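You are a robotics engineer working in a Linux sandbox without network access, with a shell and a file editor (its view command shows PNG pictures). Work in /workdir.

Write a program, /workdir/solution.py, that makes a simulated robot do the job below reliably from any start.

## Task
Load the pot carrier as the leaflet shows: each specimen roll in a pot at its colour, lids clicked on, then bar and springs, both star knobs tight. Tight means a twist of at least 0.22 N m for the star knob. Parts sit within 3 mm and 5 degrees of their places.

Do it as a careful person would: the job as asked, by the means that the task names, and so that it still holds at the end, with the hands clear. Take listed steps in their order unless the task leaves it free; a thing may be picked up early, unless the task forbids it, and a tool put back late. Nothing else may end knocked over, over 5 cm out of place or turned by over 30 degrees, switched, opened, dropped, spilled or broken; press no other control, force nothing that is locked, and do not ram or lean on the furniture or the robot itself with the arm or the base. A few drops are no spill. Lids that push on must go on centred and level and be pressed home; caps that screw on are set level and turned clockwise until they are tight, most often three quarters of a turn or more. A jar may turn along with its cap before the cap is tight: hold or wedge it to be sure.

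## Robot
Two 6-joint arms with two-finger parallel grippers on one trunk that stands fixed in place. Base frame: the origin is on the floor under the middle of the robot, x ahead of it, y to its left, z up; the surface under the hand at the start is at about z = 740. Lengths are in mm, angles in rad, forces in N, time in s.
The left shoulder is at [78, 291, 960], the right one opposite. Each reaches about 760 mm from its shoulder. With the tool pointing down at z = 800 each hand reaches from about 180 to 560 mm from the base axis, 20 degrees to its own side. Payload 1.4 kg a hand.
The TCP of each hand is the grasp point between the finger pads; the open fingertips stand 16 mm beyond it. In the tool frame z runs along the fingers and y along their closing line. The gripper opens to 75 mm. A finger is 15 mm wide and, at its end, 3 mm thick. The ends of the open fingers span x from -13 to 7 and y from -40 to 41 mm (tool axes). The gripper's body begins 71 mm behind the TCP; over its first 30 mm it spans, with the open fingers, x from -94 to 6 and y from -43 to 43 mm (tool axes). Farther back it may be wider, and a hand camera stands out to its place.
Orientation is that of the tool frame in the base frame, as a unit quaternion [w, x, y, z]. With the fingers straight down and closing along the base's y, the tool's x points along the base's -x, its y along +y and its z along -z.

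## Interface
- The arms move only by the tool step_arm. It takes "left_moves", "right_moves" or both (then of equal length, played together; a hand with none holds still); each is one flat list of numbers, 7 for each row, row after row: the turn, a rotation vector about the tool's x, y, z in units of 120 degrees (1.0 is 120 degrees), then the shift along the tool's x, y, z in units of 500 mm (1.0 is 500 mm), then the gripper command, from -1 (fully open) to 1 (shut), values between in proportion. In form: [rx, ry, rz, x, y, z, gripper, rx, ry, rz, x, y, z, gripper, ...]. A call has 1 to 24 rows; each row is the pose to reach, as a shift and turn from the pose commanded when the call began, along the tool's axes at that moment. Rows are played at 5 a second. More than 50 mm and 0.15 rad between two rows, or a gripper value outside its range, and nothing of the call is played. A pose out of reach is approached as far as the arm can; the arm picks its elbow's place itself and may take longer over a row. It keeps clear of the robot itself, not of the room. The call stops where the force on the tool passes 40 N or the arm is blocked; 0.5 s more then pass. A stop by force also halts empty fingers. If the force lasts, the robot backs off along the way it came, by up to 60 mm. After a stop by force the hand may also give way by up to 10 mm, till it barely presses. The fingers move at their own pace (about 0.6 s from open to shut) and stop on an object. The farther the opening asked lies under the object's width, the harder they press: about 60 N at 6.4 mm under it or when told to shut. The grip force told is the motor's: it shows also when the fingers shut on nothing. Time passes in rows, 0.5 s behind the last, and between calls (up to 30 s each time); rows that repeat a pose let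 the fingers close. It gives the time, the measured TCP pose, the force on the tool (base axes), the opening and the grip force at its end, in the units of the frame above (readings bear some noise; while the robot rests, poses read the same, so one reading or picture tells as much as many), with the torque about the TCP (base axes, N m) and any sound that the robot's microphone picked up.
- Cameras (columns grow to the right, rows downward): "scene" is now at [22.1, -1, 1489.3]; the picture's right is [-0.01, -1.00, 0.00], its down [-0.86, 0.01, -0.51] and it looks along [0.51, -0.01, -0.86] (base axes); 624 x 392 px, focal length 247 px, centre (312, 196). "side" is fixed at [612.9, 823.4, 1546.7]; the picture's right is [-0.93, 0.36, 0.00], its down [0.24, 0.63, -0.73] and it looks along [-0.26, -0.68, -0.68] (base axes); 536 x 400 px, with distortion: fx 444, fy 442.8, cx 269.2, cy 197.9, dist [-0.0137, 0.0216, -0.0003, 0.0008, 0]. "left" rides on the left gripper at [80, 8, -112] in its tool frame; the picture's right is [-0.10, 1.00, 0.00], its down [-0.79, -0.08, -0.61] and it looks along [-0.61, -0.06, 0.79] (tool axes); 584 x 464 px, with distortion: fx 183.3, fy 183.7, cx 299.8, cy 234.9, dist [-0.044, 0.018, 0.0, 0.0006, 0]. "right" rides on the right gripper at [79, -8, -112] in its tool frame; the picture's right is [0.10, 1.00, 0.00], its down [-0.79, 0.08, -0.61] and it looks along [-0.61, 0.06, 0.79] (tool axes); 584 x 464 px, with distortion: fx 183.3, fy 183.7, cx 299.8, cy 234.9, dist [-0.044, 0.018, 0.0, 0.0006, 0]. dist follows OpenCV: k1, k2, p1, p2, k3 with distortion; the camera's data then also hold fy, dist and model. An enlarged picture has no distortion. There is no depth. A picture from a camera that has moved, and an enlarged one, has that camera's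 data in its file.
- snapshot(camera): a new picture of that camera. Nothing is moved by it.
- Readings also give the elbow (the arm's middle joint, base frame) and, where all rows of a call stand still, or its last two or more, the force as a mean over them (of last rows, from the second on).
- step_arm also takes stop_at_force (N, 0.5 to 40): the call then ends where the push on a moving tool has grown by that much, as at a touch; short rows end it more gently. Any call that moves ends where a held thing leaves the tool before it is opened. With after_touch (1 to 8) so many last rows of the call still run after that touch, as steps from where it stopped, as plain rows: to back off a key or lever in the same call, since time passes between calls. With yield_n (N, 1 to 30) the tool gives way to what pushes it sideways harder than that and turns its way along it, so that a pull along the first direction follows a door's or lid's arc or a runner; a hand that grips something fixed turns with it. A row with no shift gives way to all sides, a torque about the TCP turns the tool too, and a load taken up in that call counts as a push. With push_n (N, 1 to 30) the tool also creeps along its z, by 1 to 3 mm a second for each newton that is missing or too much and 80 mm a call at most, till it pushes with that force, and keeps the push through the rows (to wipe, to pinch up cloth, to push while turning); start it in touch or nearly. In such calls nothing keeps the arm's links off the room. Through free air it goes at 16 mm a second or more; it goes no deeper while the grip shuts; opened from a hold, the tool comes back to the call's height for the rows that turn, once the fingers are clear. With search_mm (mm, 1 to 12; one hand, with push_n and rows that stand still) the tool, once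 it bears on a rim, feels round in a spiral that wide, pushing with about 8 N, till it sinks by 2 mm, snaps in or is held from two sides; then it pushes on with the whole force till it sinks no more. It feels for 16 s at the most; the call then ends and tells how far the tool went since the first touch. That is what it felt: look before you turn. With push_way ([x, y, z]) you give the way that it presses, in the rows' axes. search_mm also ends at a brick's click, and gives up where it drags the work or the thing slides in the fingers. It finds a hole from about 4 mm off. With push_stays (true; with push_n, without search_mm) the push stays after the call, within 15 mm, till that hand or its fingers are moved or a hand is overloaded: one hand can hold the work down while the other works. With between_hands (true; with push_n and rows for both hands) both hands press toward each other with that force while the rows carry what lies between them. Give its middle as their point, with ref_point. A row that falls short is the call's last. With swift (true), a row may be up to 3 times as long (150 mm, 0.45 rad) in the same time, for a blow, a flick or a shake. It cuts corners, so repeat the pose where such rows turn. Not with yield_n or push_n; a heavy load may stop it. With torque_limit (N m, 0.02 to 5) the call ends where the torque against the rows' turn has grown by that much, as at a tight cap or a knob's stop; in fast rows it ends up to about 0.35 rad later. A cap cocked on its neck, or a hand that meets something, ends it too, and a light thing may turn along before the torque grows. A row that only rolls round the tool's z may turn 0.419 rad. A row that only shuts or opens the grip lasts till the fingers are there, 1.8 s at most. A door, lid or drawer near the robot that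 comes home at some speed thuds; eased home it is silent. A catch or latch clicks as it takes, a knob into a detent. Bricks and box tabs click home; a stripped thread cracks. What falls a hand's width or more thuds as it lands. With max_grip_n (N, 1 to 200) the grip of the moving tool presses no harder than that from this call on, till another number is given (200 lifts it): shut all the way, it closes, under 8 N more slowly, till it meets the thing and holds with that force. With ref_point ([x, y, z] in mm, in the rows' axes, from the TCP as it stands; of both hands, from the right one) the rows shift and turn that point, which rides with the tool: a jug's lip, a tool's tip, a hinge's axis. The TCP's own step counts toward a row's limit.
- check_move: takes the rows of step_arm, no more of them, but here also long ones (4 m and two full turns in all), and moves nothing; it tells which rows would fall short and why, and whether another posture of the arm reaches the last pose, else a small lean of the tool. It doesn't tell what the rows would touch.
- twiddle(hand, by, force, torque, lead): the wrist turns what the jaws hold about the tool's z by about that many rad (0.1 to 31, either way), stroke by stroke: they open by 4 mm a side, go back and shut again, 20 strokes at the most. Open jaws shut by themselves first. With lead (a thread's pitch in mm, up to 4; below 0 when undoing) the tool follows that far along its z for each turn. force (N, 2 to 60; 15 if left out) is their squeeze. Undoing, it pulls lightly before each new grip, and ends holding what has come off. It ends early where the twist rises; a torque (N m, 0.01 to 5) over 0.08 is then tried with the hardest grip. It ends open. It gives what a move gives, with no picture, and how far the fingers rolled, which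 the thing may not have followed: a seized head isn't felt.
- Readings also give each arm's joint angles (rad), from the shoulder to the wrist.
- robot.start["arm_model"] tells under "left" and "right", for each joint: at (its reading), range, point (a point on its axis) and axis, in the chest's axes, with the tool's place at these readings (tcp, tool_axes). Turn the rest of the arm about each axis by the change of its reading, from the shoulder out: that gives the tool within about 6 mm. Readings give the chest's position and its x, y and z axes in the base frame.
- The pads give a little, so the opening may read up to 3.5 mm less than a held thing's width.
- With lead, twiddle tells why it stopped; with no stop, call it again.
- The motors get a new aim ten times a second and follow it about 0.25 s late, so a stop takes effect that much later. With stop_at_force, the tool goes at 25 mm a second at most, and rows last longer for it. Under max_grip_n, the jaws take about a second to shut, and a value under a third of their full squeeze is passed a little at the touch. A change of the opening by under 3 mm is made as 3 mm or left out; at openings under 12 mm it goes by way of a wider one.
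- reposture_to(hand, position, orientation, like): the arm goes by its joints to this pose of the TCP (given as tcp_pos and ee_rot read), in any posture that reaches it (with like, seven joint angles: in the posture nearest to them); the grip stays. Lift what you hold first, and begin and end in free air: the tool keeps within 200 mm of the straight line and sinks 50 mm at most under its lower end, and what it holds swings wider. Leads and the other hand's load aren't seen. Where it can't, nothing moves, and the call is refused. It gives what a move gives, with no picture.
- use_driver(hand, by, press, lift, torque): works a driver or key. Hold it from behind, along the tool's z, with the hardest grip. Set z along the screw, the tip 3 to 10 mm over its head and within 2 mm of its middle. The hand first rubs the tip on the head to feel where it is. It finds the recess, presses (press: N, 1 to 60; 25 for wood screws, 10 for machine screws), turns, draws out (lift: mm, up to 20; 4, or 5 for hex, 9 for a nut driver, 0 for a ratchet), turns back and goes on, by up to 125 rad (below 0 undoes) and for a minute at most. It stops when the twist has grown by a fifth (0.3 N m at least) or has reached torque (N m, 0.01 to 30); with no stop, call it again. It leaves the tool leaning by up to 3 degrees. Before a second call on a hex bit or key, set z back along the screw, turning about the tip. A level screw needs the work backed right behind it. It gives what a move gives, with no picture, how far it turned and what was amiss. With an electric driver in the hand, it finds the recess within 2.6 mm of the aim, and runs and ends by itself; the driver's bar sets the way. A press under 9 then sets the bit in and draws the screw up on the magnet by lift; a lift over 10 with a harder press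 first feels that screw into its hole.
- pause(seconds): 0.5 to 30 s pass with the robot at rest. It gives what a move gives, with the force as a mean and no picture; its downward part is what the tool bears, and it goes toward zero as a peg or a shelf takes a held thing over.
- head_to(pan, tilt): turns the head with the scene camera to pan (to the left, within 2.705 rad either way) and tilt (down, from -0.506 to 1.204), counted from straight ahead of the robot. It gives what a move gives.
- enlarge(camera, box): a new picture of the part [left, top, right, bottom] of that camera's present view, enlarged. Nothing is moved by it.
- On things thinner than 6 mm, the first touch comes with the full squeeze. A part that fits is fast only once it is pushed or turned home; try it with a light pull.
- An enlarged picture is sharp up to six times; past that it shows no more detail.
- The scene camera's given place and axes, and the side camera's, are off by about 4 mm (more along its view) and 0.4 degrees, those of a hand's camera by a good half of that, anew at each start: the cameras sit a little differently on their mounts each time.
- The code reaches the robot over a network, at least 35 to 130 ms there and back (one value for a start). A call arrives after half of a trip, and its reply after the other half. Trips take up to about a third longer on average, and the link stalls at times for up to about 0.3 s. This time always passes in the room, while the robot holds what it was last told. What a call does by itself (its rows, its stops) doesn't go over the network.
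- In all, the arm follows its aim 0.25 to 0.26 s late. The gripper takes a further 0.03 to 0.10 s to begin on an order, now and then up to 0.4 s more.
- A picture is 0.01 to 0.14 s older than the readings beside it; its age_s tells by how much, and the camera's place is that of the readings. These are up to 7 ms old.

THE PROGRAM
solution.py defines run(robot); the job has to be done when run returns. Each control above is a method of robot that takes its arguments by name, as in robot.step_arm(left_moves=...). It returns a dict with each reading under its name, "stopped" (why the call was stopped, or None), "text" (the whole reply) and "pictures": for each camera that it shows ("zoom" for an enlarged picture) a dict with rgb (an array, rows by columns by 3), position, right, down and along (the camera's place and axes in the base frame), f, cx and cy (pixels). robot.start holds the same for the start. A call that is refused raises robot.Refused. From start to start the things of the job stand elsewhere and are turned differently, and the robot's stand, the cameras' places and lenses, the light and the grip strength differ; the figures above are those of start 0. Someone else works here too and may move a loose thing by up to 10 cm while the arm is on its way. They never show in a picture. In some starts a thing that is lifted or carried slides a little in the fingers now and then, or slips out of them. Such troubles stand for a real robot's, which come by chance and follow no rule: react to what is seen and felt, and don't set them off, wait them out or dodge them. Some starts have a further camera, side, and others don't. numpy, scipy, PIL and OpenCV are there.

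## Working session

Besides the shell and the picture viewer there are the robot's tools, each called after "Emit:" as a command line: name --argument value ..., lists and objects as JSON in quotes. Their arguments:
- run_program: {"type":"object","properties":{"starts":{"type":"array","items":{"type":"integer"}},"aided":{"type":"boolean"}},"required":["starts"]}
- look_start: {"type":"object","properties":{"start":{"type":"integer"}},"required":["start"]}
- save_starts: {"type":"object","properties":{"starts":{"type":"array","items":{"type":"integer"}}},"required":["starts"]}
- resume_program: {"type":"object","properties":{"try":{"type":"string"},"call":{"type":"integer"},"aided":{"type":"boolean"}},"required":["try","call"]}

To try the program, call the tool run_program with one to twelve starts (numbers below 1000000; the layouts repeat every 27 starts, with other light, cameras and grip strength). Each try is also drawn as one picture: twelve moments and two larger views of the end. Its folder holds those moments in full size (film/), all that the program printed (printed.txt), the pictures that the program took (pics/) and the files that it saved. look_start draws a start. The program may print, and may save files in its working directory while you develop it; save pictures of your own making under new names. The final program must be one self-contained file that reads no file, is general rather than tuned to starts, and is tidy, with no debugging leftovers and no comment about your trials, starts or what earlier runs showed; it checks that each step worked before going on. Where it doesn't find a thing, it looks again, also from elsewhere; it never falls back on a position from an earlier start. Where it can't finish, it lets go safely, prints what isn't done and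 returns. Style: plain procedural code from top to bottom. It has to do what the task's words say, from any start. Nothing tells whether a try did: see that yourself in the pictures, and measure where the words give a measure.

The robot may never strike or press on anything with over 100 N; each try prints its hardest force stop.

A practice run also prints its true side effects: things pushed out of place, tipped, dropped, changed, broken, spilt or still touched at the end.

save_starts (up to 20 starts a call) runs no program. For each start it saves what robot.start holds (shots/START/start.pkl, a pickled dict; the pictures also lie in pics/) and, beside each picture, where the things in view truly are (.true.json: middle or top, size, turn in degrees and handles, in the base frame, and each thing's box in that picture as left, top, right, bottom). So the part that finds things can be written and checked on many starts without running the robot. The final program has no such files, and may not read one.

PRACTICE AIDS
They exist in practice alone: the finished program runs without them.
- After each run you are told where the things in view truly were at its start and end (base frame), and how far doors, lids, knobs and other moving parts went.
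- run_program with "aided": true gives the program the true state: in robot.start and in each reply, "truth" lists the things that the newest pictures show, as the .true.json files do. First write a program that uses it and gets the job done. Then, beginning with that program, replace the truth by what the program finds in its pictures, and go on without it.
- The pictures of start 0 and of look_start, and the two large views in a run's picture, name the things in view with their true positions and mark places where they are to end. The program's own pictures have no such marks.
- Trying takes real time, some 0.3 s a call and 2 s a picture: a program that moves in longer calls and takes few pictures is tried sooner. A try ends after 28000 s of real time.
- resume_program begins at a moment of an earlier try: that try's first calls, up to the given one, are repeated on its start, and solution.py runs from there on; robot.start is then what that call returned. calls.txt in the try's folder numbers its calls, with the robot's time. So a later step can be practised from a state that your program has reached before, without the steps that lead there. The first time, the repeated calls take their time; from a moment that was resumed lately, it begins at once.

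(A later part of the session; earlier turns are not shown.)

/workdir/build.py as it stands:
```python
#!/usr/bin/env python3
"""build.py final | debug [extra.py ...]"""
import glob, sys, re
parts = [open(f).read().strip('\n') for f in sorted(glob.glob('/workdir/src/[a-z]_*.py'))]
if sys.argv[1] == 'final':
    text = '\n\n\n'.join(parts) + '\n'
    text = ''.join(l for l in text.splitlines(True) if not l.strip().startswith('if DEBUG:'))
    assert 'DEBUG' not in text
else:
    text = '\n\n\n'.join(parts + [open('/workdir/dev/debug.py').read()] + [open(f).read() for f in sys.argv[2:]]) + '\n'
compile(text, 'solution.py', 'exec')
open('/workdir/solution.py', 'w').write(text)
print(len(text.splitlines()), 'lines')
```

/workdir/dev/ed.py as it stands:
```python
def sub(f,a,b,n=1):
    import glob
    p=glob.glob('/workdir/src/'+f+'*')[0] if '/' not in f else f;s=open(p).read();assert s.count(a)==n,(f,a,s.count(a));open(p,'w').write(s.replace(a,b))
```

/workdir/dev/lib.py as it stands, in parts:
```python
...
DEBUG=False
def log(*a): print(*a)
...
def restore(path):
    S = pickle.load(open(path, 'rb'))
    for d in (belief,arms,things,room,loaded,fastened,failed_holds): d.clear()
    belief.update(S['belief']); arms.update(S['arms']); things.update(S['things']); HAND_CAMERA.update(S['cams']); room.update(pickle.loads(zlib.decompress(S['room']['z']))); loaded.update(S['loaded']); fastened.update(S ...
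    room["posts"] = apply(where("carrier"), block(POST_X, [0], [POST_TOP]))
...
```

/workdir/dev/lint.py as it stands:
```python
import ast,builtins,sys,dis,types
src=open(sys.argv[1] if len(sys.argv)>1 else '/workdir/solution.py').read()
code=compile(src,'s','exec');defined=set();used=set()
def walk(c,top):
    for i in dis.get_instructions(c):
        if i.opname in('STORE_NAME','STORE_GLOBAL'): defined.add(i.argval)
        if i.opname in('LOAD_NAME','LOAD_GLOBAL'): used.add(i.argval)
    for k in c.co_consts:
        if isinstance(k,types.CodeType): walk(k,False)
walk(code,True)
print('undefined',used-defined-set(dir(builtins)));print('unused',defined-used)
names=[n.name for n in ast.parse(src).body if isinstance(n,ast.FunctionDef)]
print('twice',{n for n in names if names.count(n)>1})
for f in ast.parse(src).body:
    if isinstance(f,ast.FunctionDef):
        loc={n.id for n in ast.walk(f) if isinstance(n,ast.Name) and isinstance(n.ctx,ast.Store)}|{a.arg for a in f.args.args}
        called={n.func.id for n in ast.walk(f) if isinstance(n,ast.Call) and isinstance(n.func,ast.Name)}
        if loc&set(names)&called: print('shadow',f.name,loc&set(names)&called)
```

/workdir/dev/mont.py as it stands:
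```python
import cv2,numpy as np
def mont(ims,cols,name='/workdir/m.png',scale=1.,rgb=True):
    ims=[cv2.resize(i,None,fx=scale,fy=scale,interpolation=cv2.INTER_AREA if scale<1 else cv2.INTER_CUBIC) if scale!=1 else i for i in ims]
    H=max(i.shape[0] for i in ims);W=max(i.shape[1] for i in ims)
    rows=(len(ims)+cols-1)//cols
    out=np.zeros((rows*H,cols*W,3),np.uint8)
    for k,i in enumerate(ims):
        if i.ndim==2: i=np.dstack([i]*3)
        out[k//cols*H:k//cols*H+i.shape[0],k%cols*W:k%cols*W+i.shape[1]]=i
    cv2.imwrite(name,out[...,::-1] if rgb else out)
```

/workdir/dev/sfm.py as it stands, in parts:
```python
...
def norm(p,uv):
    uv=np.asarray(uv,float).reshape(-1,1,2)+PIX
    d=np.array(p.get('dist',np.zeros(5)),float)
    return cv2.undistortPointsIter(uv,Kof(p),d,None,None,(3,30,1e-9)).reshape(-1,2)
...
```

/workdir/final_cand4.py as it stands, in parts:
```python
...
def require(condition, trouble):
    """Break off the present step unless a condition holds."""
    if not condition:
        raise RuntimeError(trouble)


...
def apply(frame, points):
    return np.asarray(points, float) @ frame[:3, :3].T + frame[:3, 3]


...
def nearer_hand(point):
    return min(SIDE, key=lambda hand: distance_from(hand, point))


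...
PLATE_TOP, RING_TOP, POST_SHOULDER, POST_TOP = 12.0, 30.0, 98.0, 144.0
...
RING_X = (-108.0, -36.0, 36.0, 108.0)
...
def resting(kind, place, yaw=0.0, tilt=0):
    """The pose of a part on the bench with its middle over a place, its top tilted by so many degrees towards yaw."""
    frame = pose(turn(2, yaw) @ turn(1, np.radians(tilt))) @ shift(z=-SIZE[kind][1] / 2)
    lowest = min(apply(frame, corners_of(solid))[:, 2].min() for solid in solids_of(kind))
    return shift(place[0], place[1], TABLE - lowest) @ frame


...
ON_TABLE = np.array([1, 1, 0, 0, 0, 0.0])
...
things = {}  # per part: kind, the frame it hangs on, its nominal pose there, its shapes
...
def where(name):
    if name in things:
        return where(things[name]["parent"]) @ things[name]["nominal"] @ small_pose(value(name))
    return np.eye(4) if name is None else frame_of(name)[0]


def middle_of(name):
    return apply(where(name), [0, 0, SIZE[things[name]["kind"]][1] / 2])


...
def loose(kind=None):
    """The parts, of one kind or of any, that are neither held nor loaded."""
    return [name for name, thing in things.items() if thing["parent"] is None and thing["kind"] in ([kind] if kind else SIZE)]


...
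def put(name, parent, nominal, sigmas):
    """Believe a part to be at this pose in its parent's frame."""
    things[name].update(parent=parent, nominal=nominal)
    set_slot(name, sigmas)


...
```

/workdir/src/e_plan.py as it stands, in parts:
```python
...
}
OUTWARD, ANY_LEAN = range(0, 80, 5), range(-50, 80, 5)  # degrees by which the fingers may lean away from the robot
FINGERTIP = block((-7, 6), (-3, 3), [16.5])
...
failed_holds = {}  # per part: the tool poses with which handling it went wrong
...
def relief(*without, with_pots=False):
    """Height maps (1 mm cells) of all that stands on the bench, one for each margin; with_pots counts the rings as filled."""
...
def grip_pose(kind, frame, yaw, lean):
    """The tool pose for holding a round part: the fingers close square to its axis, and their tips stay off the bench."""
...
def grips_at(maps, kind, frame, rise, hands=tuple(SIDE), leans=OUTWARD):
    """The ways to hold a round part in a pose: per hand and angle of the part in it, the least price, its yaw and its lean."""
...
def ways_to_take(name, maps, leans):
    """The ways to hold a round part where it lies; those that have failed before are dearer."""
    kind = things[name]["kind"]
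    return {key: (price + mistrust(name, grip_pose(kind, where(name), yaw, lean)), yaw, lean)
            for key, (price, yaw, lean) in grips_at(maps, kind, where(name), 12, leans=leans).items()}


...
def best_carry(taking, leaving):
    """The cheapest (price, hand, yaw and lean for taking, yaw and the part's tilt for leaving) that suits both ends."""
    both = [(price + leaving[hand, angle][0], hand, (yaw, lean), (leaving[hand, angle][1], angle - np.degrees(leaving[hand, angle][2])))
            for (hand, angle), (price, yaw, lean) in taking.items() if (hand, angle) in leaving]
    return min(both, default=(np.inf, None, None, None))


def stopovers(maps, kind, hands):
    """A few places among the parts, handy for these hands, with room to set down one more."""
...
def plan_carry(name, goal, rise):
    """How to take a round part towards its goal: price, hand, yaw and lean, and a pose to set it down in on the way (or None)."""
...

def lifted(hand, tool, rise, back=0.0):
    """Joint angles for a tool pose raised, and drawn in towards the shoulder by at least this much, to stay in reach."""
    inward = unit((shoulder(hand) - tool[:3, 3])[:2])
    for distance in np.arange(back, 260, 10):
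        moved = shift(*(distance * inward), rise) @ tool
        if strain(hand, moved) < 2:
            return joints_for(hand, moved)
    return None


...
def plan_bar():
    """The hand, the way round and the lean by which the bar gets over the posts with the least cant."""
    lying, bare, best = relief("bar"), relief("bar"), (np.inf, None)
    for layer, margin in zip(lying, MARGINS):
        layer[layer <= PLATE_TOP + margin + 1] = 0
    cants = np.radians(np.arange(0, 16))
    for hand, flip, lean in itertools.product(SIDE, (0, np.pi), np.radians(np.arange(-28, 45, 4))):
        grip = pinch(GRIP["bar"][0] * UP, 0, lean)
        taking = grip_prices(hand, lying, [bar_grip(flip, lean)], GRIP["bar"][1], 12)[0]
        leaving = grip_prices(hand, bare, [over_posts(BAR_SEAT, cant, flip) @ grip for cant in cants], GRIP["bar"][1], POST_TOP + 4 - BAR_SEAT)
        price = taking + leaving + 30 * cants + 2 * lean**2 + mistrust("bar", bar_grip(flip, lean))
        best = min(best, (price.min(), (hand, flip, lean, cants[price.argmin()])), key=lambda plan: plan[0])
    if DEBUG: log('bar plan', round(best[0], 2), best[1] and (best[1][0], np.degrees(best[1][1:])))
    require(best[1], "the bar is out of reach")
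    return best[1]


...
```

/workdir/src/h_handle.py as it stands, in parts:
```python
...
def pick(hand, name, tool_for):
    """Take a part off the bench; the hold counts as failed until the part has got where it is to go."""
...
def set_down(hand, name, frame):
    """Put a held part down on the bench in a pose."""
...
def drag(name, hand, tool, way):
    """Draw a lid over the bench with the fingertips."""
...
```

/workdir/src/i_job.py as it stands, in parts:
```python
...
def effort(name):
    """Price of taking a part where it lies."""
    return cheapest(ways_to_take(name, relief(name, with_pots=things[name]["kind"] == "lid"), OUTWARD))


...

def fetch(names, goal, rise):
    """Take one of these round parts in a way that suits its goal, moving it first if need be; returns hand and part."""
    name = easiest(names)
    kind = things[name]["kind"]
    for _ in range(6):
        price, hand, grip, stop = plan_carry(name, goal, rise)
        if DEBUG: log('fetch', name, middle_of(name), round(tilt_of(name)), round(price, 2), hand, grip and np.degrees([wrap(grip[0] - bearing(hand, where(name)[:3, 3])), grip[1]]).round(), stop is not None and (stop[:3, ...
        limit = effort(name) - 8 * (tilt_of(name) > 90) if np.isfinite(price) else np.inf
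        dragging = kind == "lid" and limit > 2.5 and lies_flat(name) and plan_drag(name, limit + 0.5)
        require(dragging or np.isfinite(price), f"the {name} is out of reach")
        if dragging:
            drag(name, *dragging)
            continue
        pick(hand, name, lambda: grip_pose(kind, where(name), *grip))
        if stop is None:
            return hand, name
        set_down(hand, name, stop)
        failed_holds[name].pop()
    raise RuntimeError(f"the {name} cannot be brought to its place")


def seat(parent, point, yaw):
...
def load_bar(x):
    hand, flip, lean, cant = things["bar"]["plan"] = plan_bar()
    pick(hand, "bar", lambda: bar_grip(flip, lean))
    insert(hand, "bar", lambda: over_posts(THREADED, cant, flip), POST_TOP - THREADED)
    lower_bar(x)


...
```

Emit:
run_program --starts '[239,266,254,255,256,257,258,259]'

```text
start 239: the program ran to its end; ended at 2410 s after 1583 calls; force stops 0; side effects: none; picture: runs/038_start239/film.png
truly, at the start (base frame, mm): small test pot middle [180.0, 653.0, 780.0], turned 101.0 degrees; red specimen roll middle [166.0, 457.0, 772.0], turned -97.0 degrees; small test pot middle [191.0, 539.0, 780.0], turned -79.0 degrees; yellow specimen roll middle [127.0, 494.0, 772.0], turned -132.0 degrees; small test pot middle [309.0, 751.0, 780.0], turned 173.0 degrees; green specimen roll middle [284.0, 522.0, 772.0], turned 22.0 degrees; small test pot middle [428.0, 550.0, 780.0], turned 138.0 degrees; blue specimen roll middle [83.0, 564.0, 772.0], turned 169.0 degrees; clamp bar middle [375.0, 255.0, 747.0], turned -39.0 degrees; clamp spring middle [547.0, 59.0, 750.0], turned -121.0 degrees; clamp spring middle [628.0, 58.0, 750.0], turned 31.0 degrees; test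 pot lid middle [566.0, 192.0, 748.0], turned 5.0 degrees; test pot lid middle [706.0, 94.0, 748.0], turned 48.0 degrees; test pot lid middle [759.0, 354.0, 748.0], turned 174.0 degrees; test pot lid middle [742.0, 191.0, 748.0], turned 91.0 degrees; star knob middle [624.0, 128.0, 752.0], turned -128.0 degrees
truly, at the end (base frame, mm): small test pot middle [383.0, 465.0, 792.0], turned -55.0 degrees; red specimen roll middle [383.0, 466.0, 788.0], turned -175.0 degrees; small test pot middle [535.0, 312.0, 792.0], turned -177.0 degrees; small test pot middle [484.0, 363.0, 792.0], turned 95.0 degrees; green specimen roll middle [483.0, 363.0, 788.0], turned -87.0 degrees; small test pot middle [434.0, 414.0, 792.0], turned 79.0 degrees; blue specimen roll middle [532.0, 311.0, 788.0], turned 115.0 degrees; clamp bar middle [459.0, 388.0, 846.0], turned -45.0 degrees; clamp spring middle [344.0, 505.0, 863.0], turned -58.0 degrees; clamp spring middle [576.0, 273.0, 863.0], turned 52.0 degrees; test pot lid middle [383.0, 465.0, 831.0], turned 52.0 degrees; test pot lid middle [434.0, 414.0, 831.0], turned 83.0 degrees; test pot lid middle [484.0, 363.0, 831.0], turned -169.0 degrees; test pot lid middle [535.0, 312.0, 831.0], turned 67.0 degrees; star knob middle [343.0, 506.0, 886.0], turned -39.0 degrees; star knob middle [576.0, 272.0, 886.0], turned -168.0 degrees
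Mishap: the left hand cannot get there
Mishap: the lid 2 is not where it was
Mishap: the left arm was stopped on its way (stopped in row 19 (left hand): the held thing left the tool; the commanded pose is now the measured one)
Mishap: the red roll is not where it was
Mishap: the lid 1 is not where it was
The carrier is loaded.

start 266: the program ran to its end; ended at 2415 s after 1540 calls; force stops 0; side effects: none; picture: runs/038_start266/film.png
truly, at the start (base frame, mm): small test pot middle [180.0, 653.0, 780.0], turned 101.0 degrees; red specimen roll middle [166.0, 457.0, 772.0], turned -97.0 degrees; small test pot middle [191.0, 539.0, 780.0], turned -79.0 degrees; yellow specimen roll middle [127.0, 494.0, 772.0], turned -132.0 degrees; small test pot middle [309.0, 751.0, 780.0], turned 173.0 degrees; green specimen roll middle [284.0, 522.0, 772.0], turned 22.0 degrees; small test pot middle [428.0, 550.0, 780.0], turned 138.0 degrees; blue specimen roll middle [83.0, 564.0, 772.0], turned 169.0 degrees; clamp bar middle [375.0, 255.0, 747.0], turned -39.0 degrees; clamp spring middle [547.0, 59.0, 750.0], turned -121.0 degrees; clamp spring middle [628.0, 58.0, 750.0], turned 31.0 degrees; test pot lid middle [566.0, 192.0, 748.0], turned 5.0 degrees; test pot lid middle [706.0, 94.0, 748.0], turned 48.0 degrees; test pot lid middle [759.0, 354.0, 748.0], turned 174.0 degrees; test pot lid middle [742.0, 191.0, 748.0], turned 91.0 degrees; star knob middle [624.0, 128.0, 752.0], turned -128.0 degrees
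truly, at the end (base frame, mm): small test pot middle [484.0, 363.0, 792.0], turned 2.0 degrees; red specimen roll middle [381.0, 468.0, 788.0], turned -170.0 degrees; small test pot middle [535.0, 313.0, 792.0], turned -176.0 degrees; yellow specimen roll middle [431.0, 417.0, 788.0], turned 109.0 degrees; small test pot middle [384.0, 466.0, 792.0], turned 97.0 degrees; green specimen roll middle [485.0, 363.0, 788.0], turned -86.0 degrees; small test pot middle [434.0, 414.0, 792.0], turned 115.0 degrees; blue specimen roll middle [534.0, 315.0, 788.0], turned 115.0 degrees; clamp bar middle [460.0, 388.0, 846.0], turned -45.0 degrees; clamp spring middle [344.0, 505.0, 863.0], turned -59.0 degrees; clamp spring middle [577.0, 272.0, 863.0], turned 50.0 degrees; test pot lid middle [384.0, 466.0, 831.0], turned 51.0 degrees; test pot lid middle [434.0, 414.0, 831.0], turned 65.0 degrees; test pot lid middle [535.0, 313.0, 831.0], turned 177.0 degrees; test pot lid middle [484.0, 363.0, 831.0], turned 108.0 degrees; star knob middle [343.0, 506.0, 886.0], turned -38.0 degrees
Mishap: the lid 1 is not where it was
Mishap: the lid 1 is not where it was
Mishap: the lid 2 is not where it was
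The carrier is loaded.

start 254: the program ran to its end; ended at 2343 s after 1492 calls; force stops 0; side effects: none; picture: runs/038_start254/film.png
truly, at the start (base frame, mm): small test pot middle [548.0, 111.0, 780.0], turned -11.0 degrees; red specimen roll middle [397.0, 110.0, 772.0], turned -107.0 degrees; small test pot middle [516.0, 206.0, 780.0], turned -21.0 degrees; yellow specimen roll middle [490.0, 364.0, 772.0], turned 28.0 degrees; small test pot middle [776.0, 211.0, 780.0], turned -126.0 degrees; green specimen roll middle [360.0, -27.0, 772.0], turned 95.0 degrees; small test pot middle [636.0, -14.0, 780.0], turned -76.0 degrees; blue specimen roll middle [361.0, 181.0, 772.0], turned -134.0 degrees; clamp bar middle [474.0, -83.0, 747.0], turned -88.0 degrees; clamp spring middle [387.0, -407.0, 750.0], turned -140.0 degrees; clamp spring middle [351.0, -470.0, 750.0], turned 25.0 degrees; test pot lid middle [460.0, -319.0, 748.0], turned -90.0 degrees; test pot lid middle [565.0, -472.0, 748.0], turned 33.0 degrees; test pot lid middle [624.0, -316.0, 748.0], turned 101.0 degrees; test pot lid middle [711.0, -410.0, 748.0], turned -5.0 degrees; star knob middle [344.0, -282.0, 752.0], turned 99.0 degrees
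truly, at the end (base frame, mm): small test pot middle [549.0, -136.0, 792.0], turned 16.0 degrees; red specimen roll middle [549.0, 9.0, 788.0], turned -91.0 degrees; small test pot middle [549.0, -208.0, 792.0], turned -39.0 degrees; small test pot middle [549.0, 8.0, 792.0], turned -134.0 degrees; green specimen roll middle [548.0, -137.0, 788.0], turned 72.0 degrees; small test pot middle [549.0, -63.0, 792.0], turned -84.0 degrees; blue specimen roll middle [550.0, -207.0, 788.0], turned 155.0 degrees; clamp bar middle [549.0, -100.0, 846.0], turned -90.0 degrees; clamp spring middle [550.0, 65.0, 863.0], turned -62.0 degrees; clamp spring middle [549.0, -265.0, 863.0], turned 59.0 degrees; test pot lid middle [549.0, -136.0, 831.0], turned -99.0 degrees; test pot lid middle [549.0, 8.0, 831.0], turned 84.0 degrees; test pot lid middle [549.0, -63.0, 831.0], turned 161.0 degrees; test pot lid middle [549.0, -208.0, 831.0], turned 51.0 degrees; star knob middle [550.0, -265.0, 886.0], turned 114.0 degrees; star knob middle [550.0, 65.0, 886.0], turned 153.0 degrees
The carrier is loaded.

start 255: the program ran to its end; ended at 2127 s after 1421 calls; force stops 0; side effects: none; picture: runs/038_start255/film.png
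truly, at the start (base frame, mm): small test pot middle [613.0, 353.0, 780.0], turned -129.0 degrees; red specimen roll middle [279.0, 369.0, 772.0], turned -5.0 degrees; small test pot middle [458.0, 274.0, 780.0], turned -46.0 degrees; yellow specimen roll middle [390.0, 500.0, 772.0], turned -72.0 degrees; small test pot middle [701.0, 354.0, 780.0], turned -54.0 degrees; green specimen roll middle [362.0, 318.0, 772.0], turned 159.0 degrees; small test pot middle [634.0, 202.0, 780.0], turned 66.0 degrees; blue specimen roll middle [449.0, 385.0, 772.0], turned -38.0 degrees; clamp bar middle [379.0, 25.0, 747.0], turned -83.0 degrees; clamp spring middle [317.0, -91.0, 750.0], turned 0.0 degrees; clamp spring middle [278.0, -220.0, 750.0], turned -66.0 degrees; test pot lid middle [494.0, -192.0, 748.0], turned -16.0 degrees; test pot lid middle [352.0, -329.0, 748.0], turned -74.0 degrees; test pot lid middle [635.0, -93.0, 748.0], turned 28.0 degrees; test pot lid middle [588.0, -360.0, 748.0], turned -44.0 degrees; star knob middle [375.0, -200.0, 752.0], turned 1.0 degrees
truly, at the end (base frame, mm): small test pot middle [499.0, -58.0, 792.0], turned 162.0 degrees; red specimen roll middle [501.0, 159.0, 788.0], turned -36.0 degrees; small test pot middle [500.0, 13.0, 792.0], turned -135.0 degrees; yellow specimen roll middle [496.0, 88.0, 788.0], turned -142.0 degrees; small test pot middle [501.0, 158.0, 792.0], turned 1.0 degrees; green specimen roll middle [501.0, 15.0, 788.0], turned 122.0 degrees; small test pot middle [500.0, 86.0, 792.0], turned 38.0 degrees; blue specimen roll middle [497.0, -57.0, 788.0], turned -90.0 degrees; clamp bar middle [499.0, 51.0, 846.0], turned -90.0 degrees; clamp spring middle [500.0, 216.0, 863.0], turned 47.0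 degrees; clamp spring middle [500.0, -115.0, 863.0], turned -99.0 degrees; test pot lid middle [500.0, 13.0, 831.0], turned -54.0 degrees; test pot lid middle [501.0, 158.0, 831.0], turned 37.0 degrees; test pot lid middle [499.0, -58.0, 831.0], turned -48.0 degrees; test pot lid middle [500.0, 86.0, 831.0], turned 4.0 degrees; star knob middle [500.0, -115.0, 886.0], turned 5.0 degrees
The carrier is loaded.

start 256: the program ran to its end; ended at 2208 s after 1443 calls; force stops 0; side effects: none; picture: runs/038_start256/film.png
truly, at the start (base frame, mm): small test pot middle [515.0, 300.0, 780.0], turned 114.0 degrees; red specimen roll middle [444.0, 167.0, 772.0], turned 160.0 degrees; small test pot middle [627.0, 122.0, 780.0], turned 147.0 degrees; yellow specimen roll middle [428.0, 385.0, 772.0], turned -109.0 degrees; small test pot middle [681.0, 277.0, 780.0], turned -65.0 degrees; green specimen roll middle [369.0, 205.0, 772.0], turned -107.0 degrees; small test pot middle [609.0, 214.0, 780.0], turned -87.0 degrees; blue specimen roll middle [396.0, 273.0, 772.0], turned -57.0 degrees; clamp bar middle [396.0, -57.0, 747.0], turned -88.0 degrees; clamp spring middle [365.0, -333.0, 750.0], turned 90.0 degrees; clamp spring middle [312.0, -345.0, 750.0], turned 126.0 degrees; test pot lid middle [490.0, -270.0, 748.0], turned 134.0 degrees; test pot lid middle [380.0, -487.0, 748.0], turned -8.0 degrees; test pot lid middle [657.0, -267.0, 748.0], turned 148.0 degrees; test pot lid middle [674.0, -435.0, 748.0], turned -159.0 degrees; star knob middle [520.0, -377.0, 752.0], turned -68.0 degrees
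truly, at the end (base frame, mm): small test pot middle [549.0, -157.0, 792.0], turned 71.0 degrees; red specimen roll middle [548.0, 57.0, 788.0], turned 171.0 degrees; small test pot middle [549.0, 58.0, 792.0], turned -168.0 degrees; yellow specimen roll middle [548.0, -14.0, 788.0], turned -155.0 degrees; small test pot middle [549.0, -13.0, 792.0], turned -108.0 degrees; green specimen roll middle [550.0, -83.0, 788.0], turned -143.0 degrees; small test pot middle [549.0, -86.0, 792.0], turned -122.0 degrees; blue specimen roll middle [552.0, -155.0, 788.0], turned -113.0 degrees; clamp bar middle [549.0, -50.0, 846.0], turned -90.0 degrees; clamp spring middle [550.0, 116.0, 863.0], turned -163.0 degrees; clamp spring middle [550.0, -215.0, 863.0], turned -176.0 degrees; test pot lid middle [549.0, -13.0, 831.0], turned 130.0 degrees; test pot lid middle [549.0, -86.0, 831.0], turned 71.0 degrees; test pot lid middle [549.0, 58.0, 831.0], turned -179.0 degrees; test pot lid middle [549.0, -157.0, 831.0], turned 169.0 degrees; star knob middle [550.0, -215.0, 886.0], turned -54.0 degrees
The carrier is loaded.

start 257: the program ran to its end; ended at 2056 s after 1324 calls; force stops 0; side effects: none; picture: runs/038_start257/film.png
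truly, at the start (base frame, mm): small test pot middle [332.0, 328.0, 780.0], turned -20.0 degrees; red specimen roll middle [267.0, 184.0, 772.0], turned -40.0 degrees; small test pot middle [466.0, 222.0, 780.0], turned -104.0 degrees; yellow specimen roll middle [251.0, 405.0, 772.0], turned -98.0 degrees; small test pot middle [606.0, 349.0, 780.0], turned -38.0 degrees; green specimen roll middle [232.0, 45.0, 772.0], turned -54.0 degrees; small test pot middle [516.0, 299.0, 780.0], turned -156.0 degrees; blue specimen roll middle [241.0, 302.0, 772.0], turned -91.0 degrees; clamp bar middle [308.0, -36.0, 747.0], turned -97.0 degrees; clamp spring middle [381.0, -216.0, 750.0], turned 0.0 degrees; clamp spring middle [296.0, -288.0, 750.0], turned 142.0 degrees; test pot lid middle [588.0, -264.0, 748.0], turned -66.0 degrees; test pot lid middle [466.0, -319.0, 748.0], turned -123.0 degrees; test pot lid middle [641.0, -362.0, 748.0], turned 80.0 degrees; test pot lid middle [511.0, -435.0, 748.0], turned 41.0 degrees; star knob middle [383.0, -317.0, 752.0], turned -161.0 degrees
truly, at the end (base frame, mm): small test pot middle [449.0, -14.0, 792.0], turned -94.0 degrees; red specimen roll middle [450.0, 59.0, 788.0], turned -103.0 degrees; small test pot middle [450.0, -86.0, 792.0], turned -150.0 degrees; yellow specimen roll middle [448.0, -13.0, 788.0], turned -129.0 degrees; small test pot middle [450.0, 57.0, 792.0], turned -114.0 degrees; green specimen roll middle [451.0, -87.0, 788.0], turned 49.0 degrees; small test pot middle [450.0, -158.0, 792.0], turned 142.0 degrees; blue specimen roll middle [448.0, -158.0, 788.0], turned -121.0 degrees; clamp bar middle [449.0, -51.0, 846.0], turned -90.0 degrees; clamp spring middle [449.0, -215.0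, 863.0], turned 10.0 degrees; clamp spring middle [449.0, 114.0, 863.0], turned 116.0 degrees; test pot lid middle [450.0, -86.0, 831.0], turned -35.0 degrees; test pot lid middle [450.0, 57.0, 831.0], turned -72.0 degrees; test pot lid middle [450.0, -158.0, 831.0], turned 160.0 degrees; test pot lid middle [449.0, -14.0, 831.0], turned 100.0 degrees; star knob middle [450.0, 115.0, 886.0], turned -72.0 degrees
Mishap: the pot 1 is not where it was
The carrier is loaded.

start 258: the program ran to its end; ended at 491 s after 296 calls; force stops 0; side effects: none; picture: runs/038_start258/film.png
truly, at the start (base frame, mm): small test pot middle [300.0, 381.0, 780.0], turned -134.0 degrees; red specimen roll middle [260.0, 303.0, 772.0], turned -47.0 degrees; small test pot middle [413.0, 288.0, 780.0], turned -37.0 degrees; yellow specimen roll middle [403.0, 411.0, 772.0], turned 98.0 degrees; small test pot middle [521.0, 466.0, 780.0], turned 129.0 degrees; green specimen roll middle [318.0, 299.0, 772.0], turned 83.0 degrees; small test pot middle [522.0, 212.0, 780.0], turned -52.0 degrees; blue specimen roll middle [266.0, 502.0, 772.0], turned 118.0 degrees; clamp bar middle [338.0, 30.0, 747.0], turned -96.0 degrees; clamp spring middle [208.0, -165.0, 750.0], turned -72.0 degrees; clamp spring middle [312.0, -389.0, 750.0], turned 120.0 degrees; test pot lid middle [424.0, -172.0, 748.0], turned -25.0 degrees; test pot lid middle [411.0, -305.0, 748.0], turned 37.0 degrees; test pot lid middle [549.0, -142.0, 748.0], turned -105.0 degrees; test pot lid middle [516.0, -294.0, 748.0], turned -94.0 degrees; star knob middle [257.0, -256.0, 752.0], turned 79.0 degrees
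truly, at the end (base frame, mm): small test pot middle [268.0, 351.0, 763.0], turned -81.0 degrees; red specimen roll middle [260.0, 303.0, 772.0], turned -47.0 degrees; small test pot middle [449.0, -58.0, 792.0], turned -120.0 degrees; yellow specimen roll middle [403.0, 411.0, 772.0], turned 98.0 degrees; small test pot middle [450.0, 13.0, 792.0], turned 49.0 degrees; green specimen roll middle [318.0, 299.0, 772.0], turned 83.0 degrees; small test pot middle [450.0, 85.0, 792.0], turned -94.0 degrees; blue specimen roll middle [266.0, 502.0, 772.0], turned 118.0 degrees; clamp bar middle [338.0, 30.0, 747.0], turned -96.0 degrees; clamp spring middle [208.0, -165.0, 750.0], turned -72.0 degrees; clamp spring middle [312.0, -389.0, 750.0], turned 120.0 degrees; test pot lid middle [424.0, -172.0, 748.0], turned -25.0 degrees; test pot lid middle [411.0, -305.0, 748.0], turned 37.0 degrees; test pot lid middle [549.0, -142.0, 748.0], turned -105.0 degrees; test pot lid middle [516.0, -294.0, 748.0], turned -94.0 degrees; star knob middle [257.0, -256.0, 752.0], turned 79.0 degrees
Mishap: the left arm was stopped on its way (stopped in row 9 (left hand): the held thing left the tool; the commanded pose is now the measured one)
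Mishap: the pot 3 is out of reach
Mishap: the pot 3 is out of reach
Mishap: the pot 3 is out of reach
Mishap: the pot 3 is out of reach
Mishap: the pot 3 is out of reach
Mishap: the pot 3 is out of reach
Mishap: the pot 3 is out of reach
Mishap: the pot 3 is out of reach
Not done: pot 4 of 4 is not loaded; roll 1 of 4 is not loaded

start 259: the program ran to its end; ended at 2152 s after 1313 calls; force stops 0; side effects: none; picture: runs/038_start259/film.png
truly, at the start (base frame, mm): small test pot middle [322.0, 164.0, 780.0], turned 148.0 degrees; red specimen roll middle [426.0, 181.0, 772.0], turned -160.0 degrees; small test pot middle [511.0, 169.0, 780.0], turned -88.0 degrees; yellow specimen roll middle [440.0, 349.0, 772.0], turned -120.0 degrees; small test pot middle [486.0, 256.0, 780.0], turned -133.0 degrees; green specimen roll middle [418.0, 122.0, 772.0], turned 43.0 degrees; small test pot middle [569.0, 257.0, 780.0], turned 141.0 degrees; blue specimen roll middle [377.0, 351.0, 772.0], turned 154.0 degrees; clamp bar middle [357.0, -133.0, 747.0], turned -82.0 degrees; clamp spring middle [348.0, -405.0, 750.0], turned -170.0 degrees; clamp spring middle [309.0, -449.0, 750.0], turned 164.0 degrees; test pot lid middle [470.0, -313.0, 748.0], turned -80.0 degrees; test pot lid middle [541.0, -423.0, 748.0], turned -93.0 degrees; test pot lid middle [608.0, -339.0, 748.0], turned -153.0 degrees; test pot lid middle [699.0, -412.0, 748.0], turned 110.0 degrees; star knob middle [365.0, -355.0, 752.0], turned -167.0 degrees
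truly, at the end (base frame, mm): small test pot middle [500.0, -86.0, 792.0], turned 137.0 degrees; red specimen roll middle [501.0, 58.0, 788.0], turned 171.0 degrees; small test pot middle [500.0, -14.0, 792.0], turned -53.0 degrees; yellow specimen roll middle [499.0, -15.0, 788.0], turned -161.0 degrees; small test pot middle [500.0, -158.0, 792.0], turned -173.0 degrees; green specimen roll middle [498.0, -86.0, 788.0], turned 19.0 degrees; small test pot middle [500.0, 58.0, 792.0], turned 55.0 degrees; blue specimen roll middle [499.0, -159.0, 788.0], turned 62.0 degrees; clamp bar middle [499.0, -50.0, 846.0], turned -90.0 degrees; clamp spring middle [500.0, -215.0, 863.0], turned -78.0 degrees; clamp spring middle [500.0, 115.0, 863.0], turned -63.0 degrees; test pot lid middle [500.0, 58.0, 831.0], turned -39.0 degrees; test pot lid middle [500.0, -14.0, 831.0], turned -33.0 degrees; test pot lid middle [500.0, -86.0, 831.0], turned -111.0 degrees; test pot lid middle [500.0, -158.0, 831.0], turned 73.0 degrees; star knob middle [500.0, 115.0, 886.0], turned -97.0 degrees
Mishap: the pot 2 is not where it was
The carrier is loaded.
```

```bash
cd /workdir && ls runs/038_start258 | grep -v "^v\|^f[0-9]" | head -20; f=$(ls runs/038_start258/*log* | head -1); grep -v "^  *fit\|^view" $f | tail -40 | cut -c1-200
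```

```text
c014.png
c040.png
c042.png
c044.png
c046.png
c048.png
c050.png
c052.png
c067.png
c071.png
c073.png
c124.png
c131.png
c138.png
c145.png
c152.png
c159.png
c166.png
calls.txt
cp_load_pot-36.pkl
checkpoint load_pot36 416.7 cpu 85 rss 375
fetch pot 4 [521.55 212.66 780.  ] 0 0.35 left [ 0. 25.] False
   way 0.43 [[459.0, 21.0, 860.0], [459.0, 21.0, 860.0], [515.0, 216.0, 869.0], [515.0, 216.0, 869.0]]
   look 105 {'pot 4': (1.0, 1.0)}
   head 107 {}
   look 109 {'pot 4': (1.0, 1.0)}
   settle 0 1.86
   look 111 {'pot 4': (1.0, 0.59)}
   settle 3 1.33
   call 223 t 434.5 left 6 {'max_grip_n': 45} F [-0.2, 0.0, 0.3] M [0.02, -0.03, 0.02] w 45.3 41.5 None []
   yaw -24 0.04
   low way [87, 105, 124, 124, 124, 122, 122]
   look 113 {'carrier': (0.81, 0.96), 'pot 4': (0.8, 0.96)}
   in hand [0.8  0.96] [0.06 0.03 0.04] [-0.15 -0.21  0.  ]
   settle 2 0.63
   look 115 {'carrier': (0.78, 0.96), 'pot 4': (0.8, 0.98)}
   in hand [0.8  0.98] [0.14 0.04 0.06] [-0.16 -0.28  0.  ]
   settle 2 0.68
   peck 0 18.0 [ 0.44  0.04 14.98]
   down [0.14 0.43 0.68]
   look 117 {'carrier': (0.85, 1.0), 'pot 4': (1.0, 0.92)}
placed pot 4 True [ 0.04 -0.1   0.  ] [0. 0. 0.] 455.2
checkpoint load_pot-36 455.2 cpu 91 rss 375
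fetch pot 3 [267.67 352.14 763.  ] 90 inf None None False
MISHAP the pot 3 is out of reach 455.2 {'call': 124, 'pic': 117} 
   way 0.5 [[453.0, 100.0, 857.0], [455.0, 100.0, 1001.0], [-67.0, 517.0, 1009.0], [-67.0, 517.0, 1003.0]]
fetch pot 3 [267.72 351.92 763.  ] 90 inf None None False
MISHAP the pot 3 is out of reach 473.8 {'call': 128, 'pic': 124} 
fetch pot 3 [267.74 351.91 763.  ] 90 inf None None False
MISHAP the pot 3 is out of reach 473.8 {'call': 128, 'pic': 131} 
fetch pot 3 [267.74 351.91 763.  ] 90 inf None None False
MISHAP the pot 3 is out of reach 473.8 {'call': 128, 'pic': 138} 
fetch pot 3 [267.74 351.91 763.  ] 90 inf None None False
MISHAP the pot 3 is out of reach 473.8 {'call': 128, 'pic': 145} 
fetch pot 3 [267.74 351.92 763.  ] 90 inf None None False
MISHAP the pot 3 is out of reach 473.8 {'call': 128, 'pic': 152} 
fetch pot 3 [267.74 351.91 763.  ] 90 inf None None False
MISHAP the pot 3 is out of reach 473.8 {'call': 128, 'pic': 159} 
fetch pot 3 [267.74 351.91 763.  ] 90 inf None None False
MISHAP the pot 3 is out of reach 473.8 {'call': 128, 'pic': 166} 
```

View /workdir/runs/038_start258/film.png

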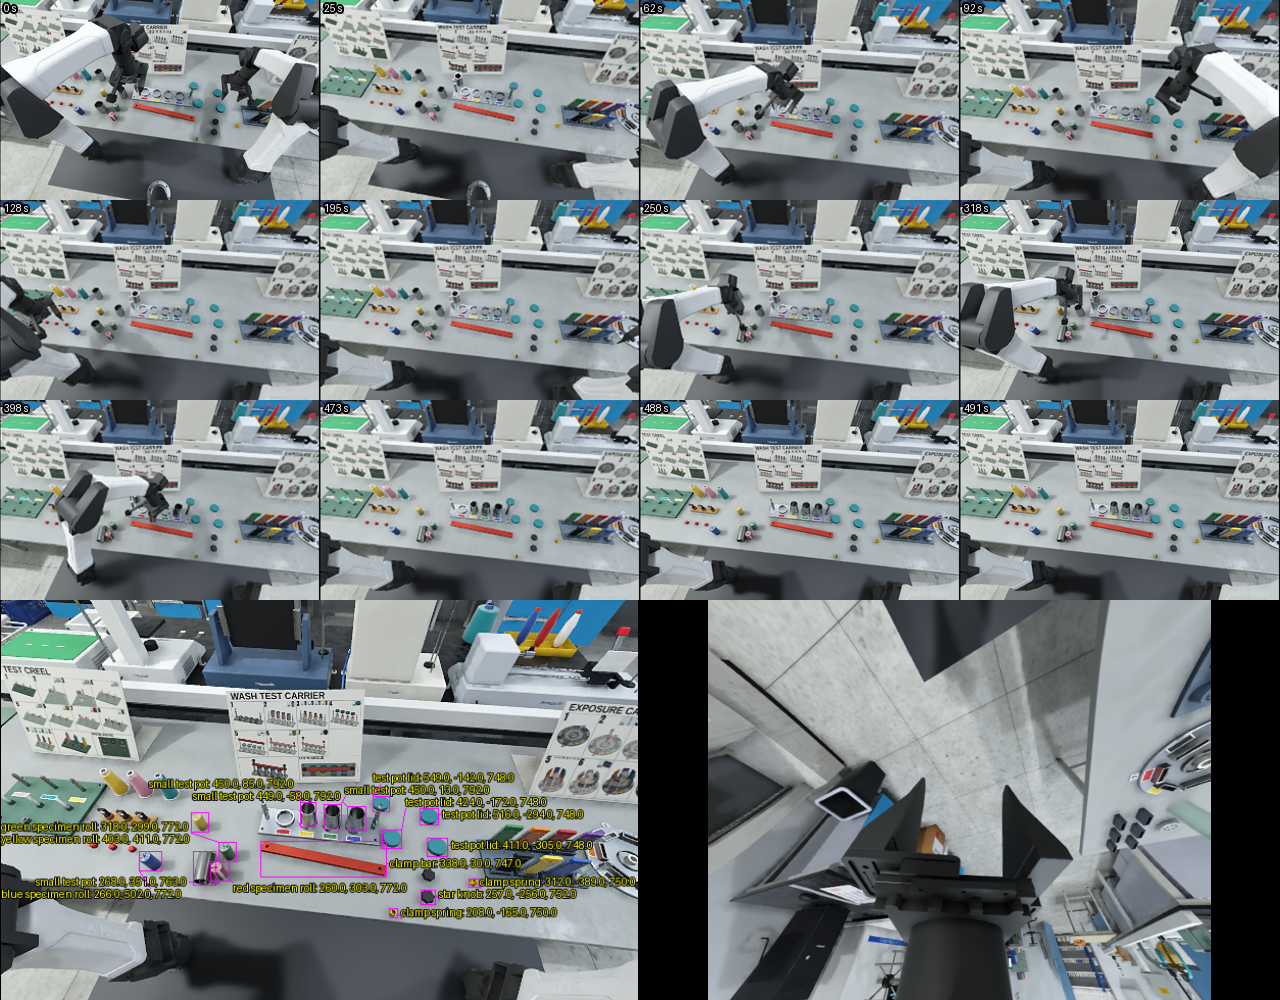

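```bash
cd /workdir && cat > /tmp/t258.py <<'EOF'
exec(open('/workdir/dev/lib.py').read())
restore('/workdir/runs/038_start258/cp_load_pot-36.pkl')
name='pot 3';print(where(name)[:3,2:].T)
goal=apply(where('carrier'),[RING_X[0],0,PLATE_TOP])
for without in [(),('red roll',),('green roll',),('red roll','green roll')]:
    t=time.time();o=ways_to_take(name,relief(name,*without),ANY_LEAN)
    print(without,round(time.time()-t,2),[(k,round(p,2),round(np.degrees(l))) for k,(p,y,l) in sorted(o.items(),key=lambda kv:kv[1][0])[:5]])
for n in ('red roll','green roll'): print(n,effort(n))
r=things.pop('red roll')
t=time.time();p=plan_carry(name,goal,22);print(p,time.time()-t)
EOF
python3 /tmp/t258.py; f=$(ls runs/038_start258/*log* | head -1); grep -n -B14 -A12 "MISHAP the left arm" $f | cut -c1-220
```

```text
[[ -0.99  -0.16  -0.  ]
 [307.14 358.6  763.  ]]
() 0.14 []
('red roll',) 0.14 []
('green roll',) 0.14 []
('red roll', 'green roll') 0.15 [(('left', -100), np.float64(0.03), -10), (('left', -105), np.float64(0.06), -15), (('left', -110), np.float64(0.1), -20), (('left', -115), np.float64(0.15), -25), (('left', -120), np.float64(0.36), -30)]
red roll 0.7894464471667895
green roll 0.09869604401089357
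(inf, None, None, None) 0.42324376106262207
32-  found spring 2 (array([ 207.15, -164.99,  750.  ]), 0) [0. 0. 0.]
33-fetch pot 3 [298.89 381.64 780.  ] 0 0.5 left [36. 25.] False
34-   way 0.5 [[275.0, -165.0, 917.0], [276.0, -165.0, 989.0], [-67.0, -517.0, 1003.0], [-67.0, -517.0, 1003.0]]
35-   way 0.44 [[-68.0, 518.0, 1003.0], [-68.0, 518.0, 1003.0], [302.0, 364.0, 873.0], [302.0, 364.0, 873.0]]
36-   look 54 {'green roll': (0.96, 0.43), 'pot 3': (1.0, 1.0)}
37-   head 56 {}
38-   look 58 {'green roll': (0.88, 0.57), 'pot 3': (1.0, 0.93)}
39-   settle 1 0.17
40-   look 60 {'carrier': (0.69, 0.55), 'pot 3': (1.0, 0.7)}
41-   settle 1 0.52
42-   call 107 t 245.6 left 6 {'max_grip_n': 45} F [-0.7, 0.0, 0.8] M [0.0, -0.02, 0.02] w 45.1 43.3 None []
43-   yaw -30 0.07
44-   low way [93, 95, 116, 138, 156, 156, 156, 138, 115, 98, 93, 93, 93, 93, 93, 107, 107, 107, 107, 107, 107, 123, 123, 121, 121]
45-   call 109 t 250.5 left 24 {} F [-0.8, 0.9, 0.5] M [-0.02, -0.05, -0.03] w 6.4 0.1 stopped in row 9 (left hand): the held thing left the tool; the commanded pose is now the measured one []
46:MISHAP the left arm was stopped on its way (stopped in row 9 (left hand): the held thing left the tool; the commanded pose is now the measured one) 250.5 {'call': 49, 'pic': 60} 
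47-   way 0.44 [[360.0, 353.0, 866.0], [360.0, 353.0, 884.0], [-67.0, 517.0, 1003.0], [-67.0, 517.0, 1003.0]]
48-  found pot 3 (array([266.59, 351.85, 763.  ]), 90) [347.69 355.17 797.32]
49-  inspect [266.59 351.85 763.  ]
50-   way 0.46 [[-66.0, 516.0, 1003.0], [-66.0, 516.0, 1003.0], [336.0, 287.0, 917.0], [336.0, 287.0, 917.0]]
51-   way 0.46 [[337.0, 287.0, 916.0], [337.0, 287.0, 916.0], [299.0, 434.0, 918.0], [299.0, 434.0, 918.0]]
52-  found pot 3 False [306.05 358.37 763.  ]
53-  found pot 3 False [306.05 358.37 763.  ]
54-   way 0.46 [[299.0, 434.0, 919.0], [299.0, 434.0, 919.0], [305.0, 424.0, 918.0], [305.0, 424.0, 918.0]]
55-  found pot 3 (array([267.72, 352.16, 763.  ]), 90) [306.05 358.37 763.  ]
56-fetch pot 1 [411.17 288.87 780.  ] 0 0.41 left [12. 25.] False
57-   way 0.44 [[304.0, 424.0, 919.0], [304.0, 424.0, 919.0], [406.0, 285.0, 871.0], [406.0, 285.0, 871.0]]
58-   look 75 {'pot 1': (1.0, 1.0)}
```

```bash
cd /workdir && python3 - <<'EOF'
exec(open('dev/ed.py').read())
sub('e_plan', '''def lifted(hand, tool, rise, back=0.0):''', '''def plan_aside(name, point):
    """How to move a round part well away from a point: price, hand, yaw and lean, and the pose to set it down in."""
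    kind, maps, plans = things[name]["kind"], relief(name), [(np.inf, None, None, None)]
    taking = ways_to_take(name, maps, ANY_LEAN)
    for place in stopovers(relief(), kind, [nearer_hand(point)]):
        if np.linalg.norm((place - point)[:2]) > NEIGHBOURING + 15:
            price, hand, take, leave = best_carry(taking, grips_at(maps, kind, resting(kind, place), 12))
            plans.append((price, hand, take, leave and resting(kind, place, *leave)))
    return min(plans, key=lambda plan: plan[0])


def lifted(hand, tool, rise, back=0.0):''')
sub('e_plan', '''OUTWARD, ANY_LEAN =''', '''NEIGHBOURING = 100.0  # a part within this distance of another may keep the fingers from it
OUTWARD, ANY_LEAN =''')
sub('e_plan', '''gets over the posts with the least cant."""''', '''gets over the posts with the least cant; or None."""''')
sub('e_plan', '''    require(best[1], "the bar is out of reach")
''', '')
sub('i_job', '''def fetch(names, goal, rise):''', '''def make_room(name):
    """Move aside the nearest neighbour of a part that the fingers cannot get at."""
    distances = {other: np.linalg.norm(middle_of(other) - middle_of(name)) for other in loose() if other not in (name, "bar")}
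    for other in sorted((other for other in distances if distances[other] < NEIGHBOURING), key=distances.get):
        price, hand, grip, stop = plan_aside(other, middle_of(name))
        if DEBUG: log('make room', name, other, round(price, 2), stop is not None and stop[:3, 3])
        if np.isfinite(price):
            pick(hand, other, lambda: grip_pose(things[other]["kind"], where(other), *grip))
            set_down(hand, other, stop)
            failed_holds[other].pop()
            return
    raise RuntimeError(f"the {name} is out of reach")


def fetch(names, goal, rise):''')
sub('i_job', '''        require(dragging or np.isfinite(price), f"the {name} is out of reach")
        if dragging:
            drag(name, *dragging)
            continue
        pick(hand, name, lambda: grip_pose(kind, where(name), *grip))
        if stop is None:
            return hand, name
        set_down(hand, name, stop)
        failed_holds[name].pop()
''', '''        if dragging:
            drag(name, *dragging)
        elif not np.isfinite(price):
            make_room(name)
        else:
            pick(hand, name, lambda: grip_pose(kind, where(name), *grip))
            if stop is None:
                return hand, name
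            set_down(hand, name, stop)
            failed_holds[name].pop()
''')
sub('i_job', '''    hand, flip, lean, cant = things["bar"]["plan"] = plan_bar()
''', '''    plan = plan_bar()
    while plan is None:
        make_room("bar")
        plan = plan_bar()
    hand, flip, lean, cant = things["bar"]["plan"] = plan
''')
sub('i_job', '''    for _ in range(6):
        price, hand, grip, stop = plan_carry''', '''    for _ in range(8):
        price, hand, grip, stop = plan_carry''')
EOF
grep -n "plan_bar()" src/*.py dev/*.py | cut -c1-100
cat > /tmp/t258.py <<'EOF'
exec(open('/workdir/dev/lib.py').read())
restore('/workdir/runs/038_start258/cp_load_pot-36.pkl')
name='pot 3'
goal=apply(where('carrier'),[RING_X[0],0,PLATE_TOP])
for other in ('red roll','green roll'):
    t=time.time();p=plan_aside(other,middle_of(name));print(other,round(p[0],2),p[1],np.degrees(p[2]),p[3][:3,2:].T,time.time()-t)
    put(other,None,p[3],ON_TABLE)
t=time.time();p=plan_carry(name,goal,22);print(p,time.time()-t)
EOF
python3 /tmp/t258.py
```

```text
src/e_plan.py:389:def plan_bar():
src/i_job.py:169:    plan = plan_bar()
src/i_job.py:172:        plan = plan_bar()
dev/plan2.py:11:    print(s,F[:2,3].round(),(inverse(F)@T)[:2,3].round(),end=' ');lib.DEBUG=True;pla
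dev/plantest.py:33:            try: b=plan_bar();out.append(f"bar:{b[0][0]}{np.degrees(b[2]):.0f}/{n
dev/plantest2.py:35:            try: b=plan_bar();out.append(f"bar:{b[0][0]}{np.degrees(b[2]):.0f}/{
dev/x_bar.py:6:    hand, flip, lean, cant = things['bar']['plan'] = plan_bar()
red roll 0.82 left [-82.67   0.  ] [[  0.     0.     1.  ]
 [268.79 -39.25 740.  ]] 2.346278429031372
green roll 0.1 left [-35.89   0.  ] [[  0.     0.     1.  ]
 [389.64 320.47 740.  ]] 2.0881335735321045
(np.float64(9.070830132965556), 'left', (np.float64(0.16232693007479515), np.float64(-0.17453292519943295)), array([[ -0.  ,  -0.98,   0.21, 291.43],
       [  0.  ,  -0.21,  -0.98, 389.82],
       [  1.  ,   0.  ,   0.  , 763.  ],
       [  0.  ,   0.  ,   0.  ,   1.  ]])) 4.57996129989624
```

```bash
cd /workdir && python3 - <<'EOF'
exec(open('dev/ed.py').read())
sub('e_plan', '''        if np.linalg.norm((place - point)[:2]) > NEIGHBOURING + 15:
            price, hand, take, leave = best_carry(taking, grips_at(maps, kind, resting(kind, place), 12))
            plans.append((price, hand, take, leave and resting(kind, place, *leave)))''', '''        distance = np.linalg.norm((place - point)[:2])
        if distance > NEIGHBOURING + 15:
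            price, hand, take, leave = best_carry(taking, grips_at(maps, kind, resting(kind, place), 12))
            plans.append((price + distance / 200, hand, take, leave and resting(kind, place, *leave)))''')
EOF
python3 /tmp/t258.py | cut -c1-120; ./build.py debug && python3 dev/lint.py | tail -3
```

```text
red roll 1.45 left [-82.67   0.  ] [[  0.     0.     1.  ]
 [389.64 320.47 740.  ]] 2.3736395835876465
green roll 1.17 left [-35.89   5.  ] [[  0.     0.     1.  ]
 [479.71 350.26 740.  ]] 2.1134142875671387
(np.float64(8.940700399515789), 'left', (np.float64(0.16232693007479515), np.float64(-0.17453292519943295)), array([[ -0
       [ -0.  ,  -0.04,   1.  , 250.71],
       [  1.  ,   0.  ,   0.  , 763.  ],
       [  0.  ,   0.  ,   0.  ,   1.  ]])) 4.543928623199463
2545 lines
undefined set()
unused {'copy', 'run', 'restore'}
twice set()
```

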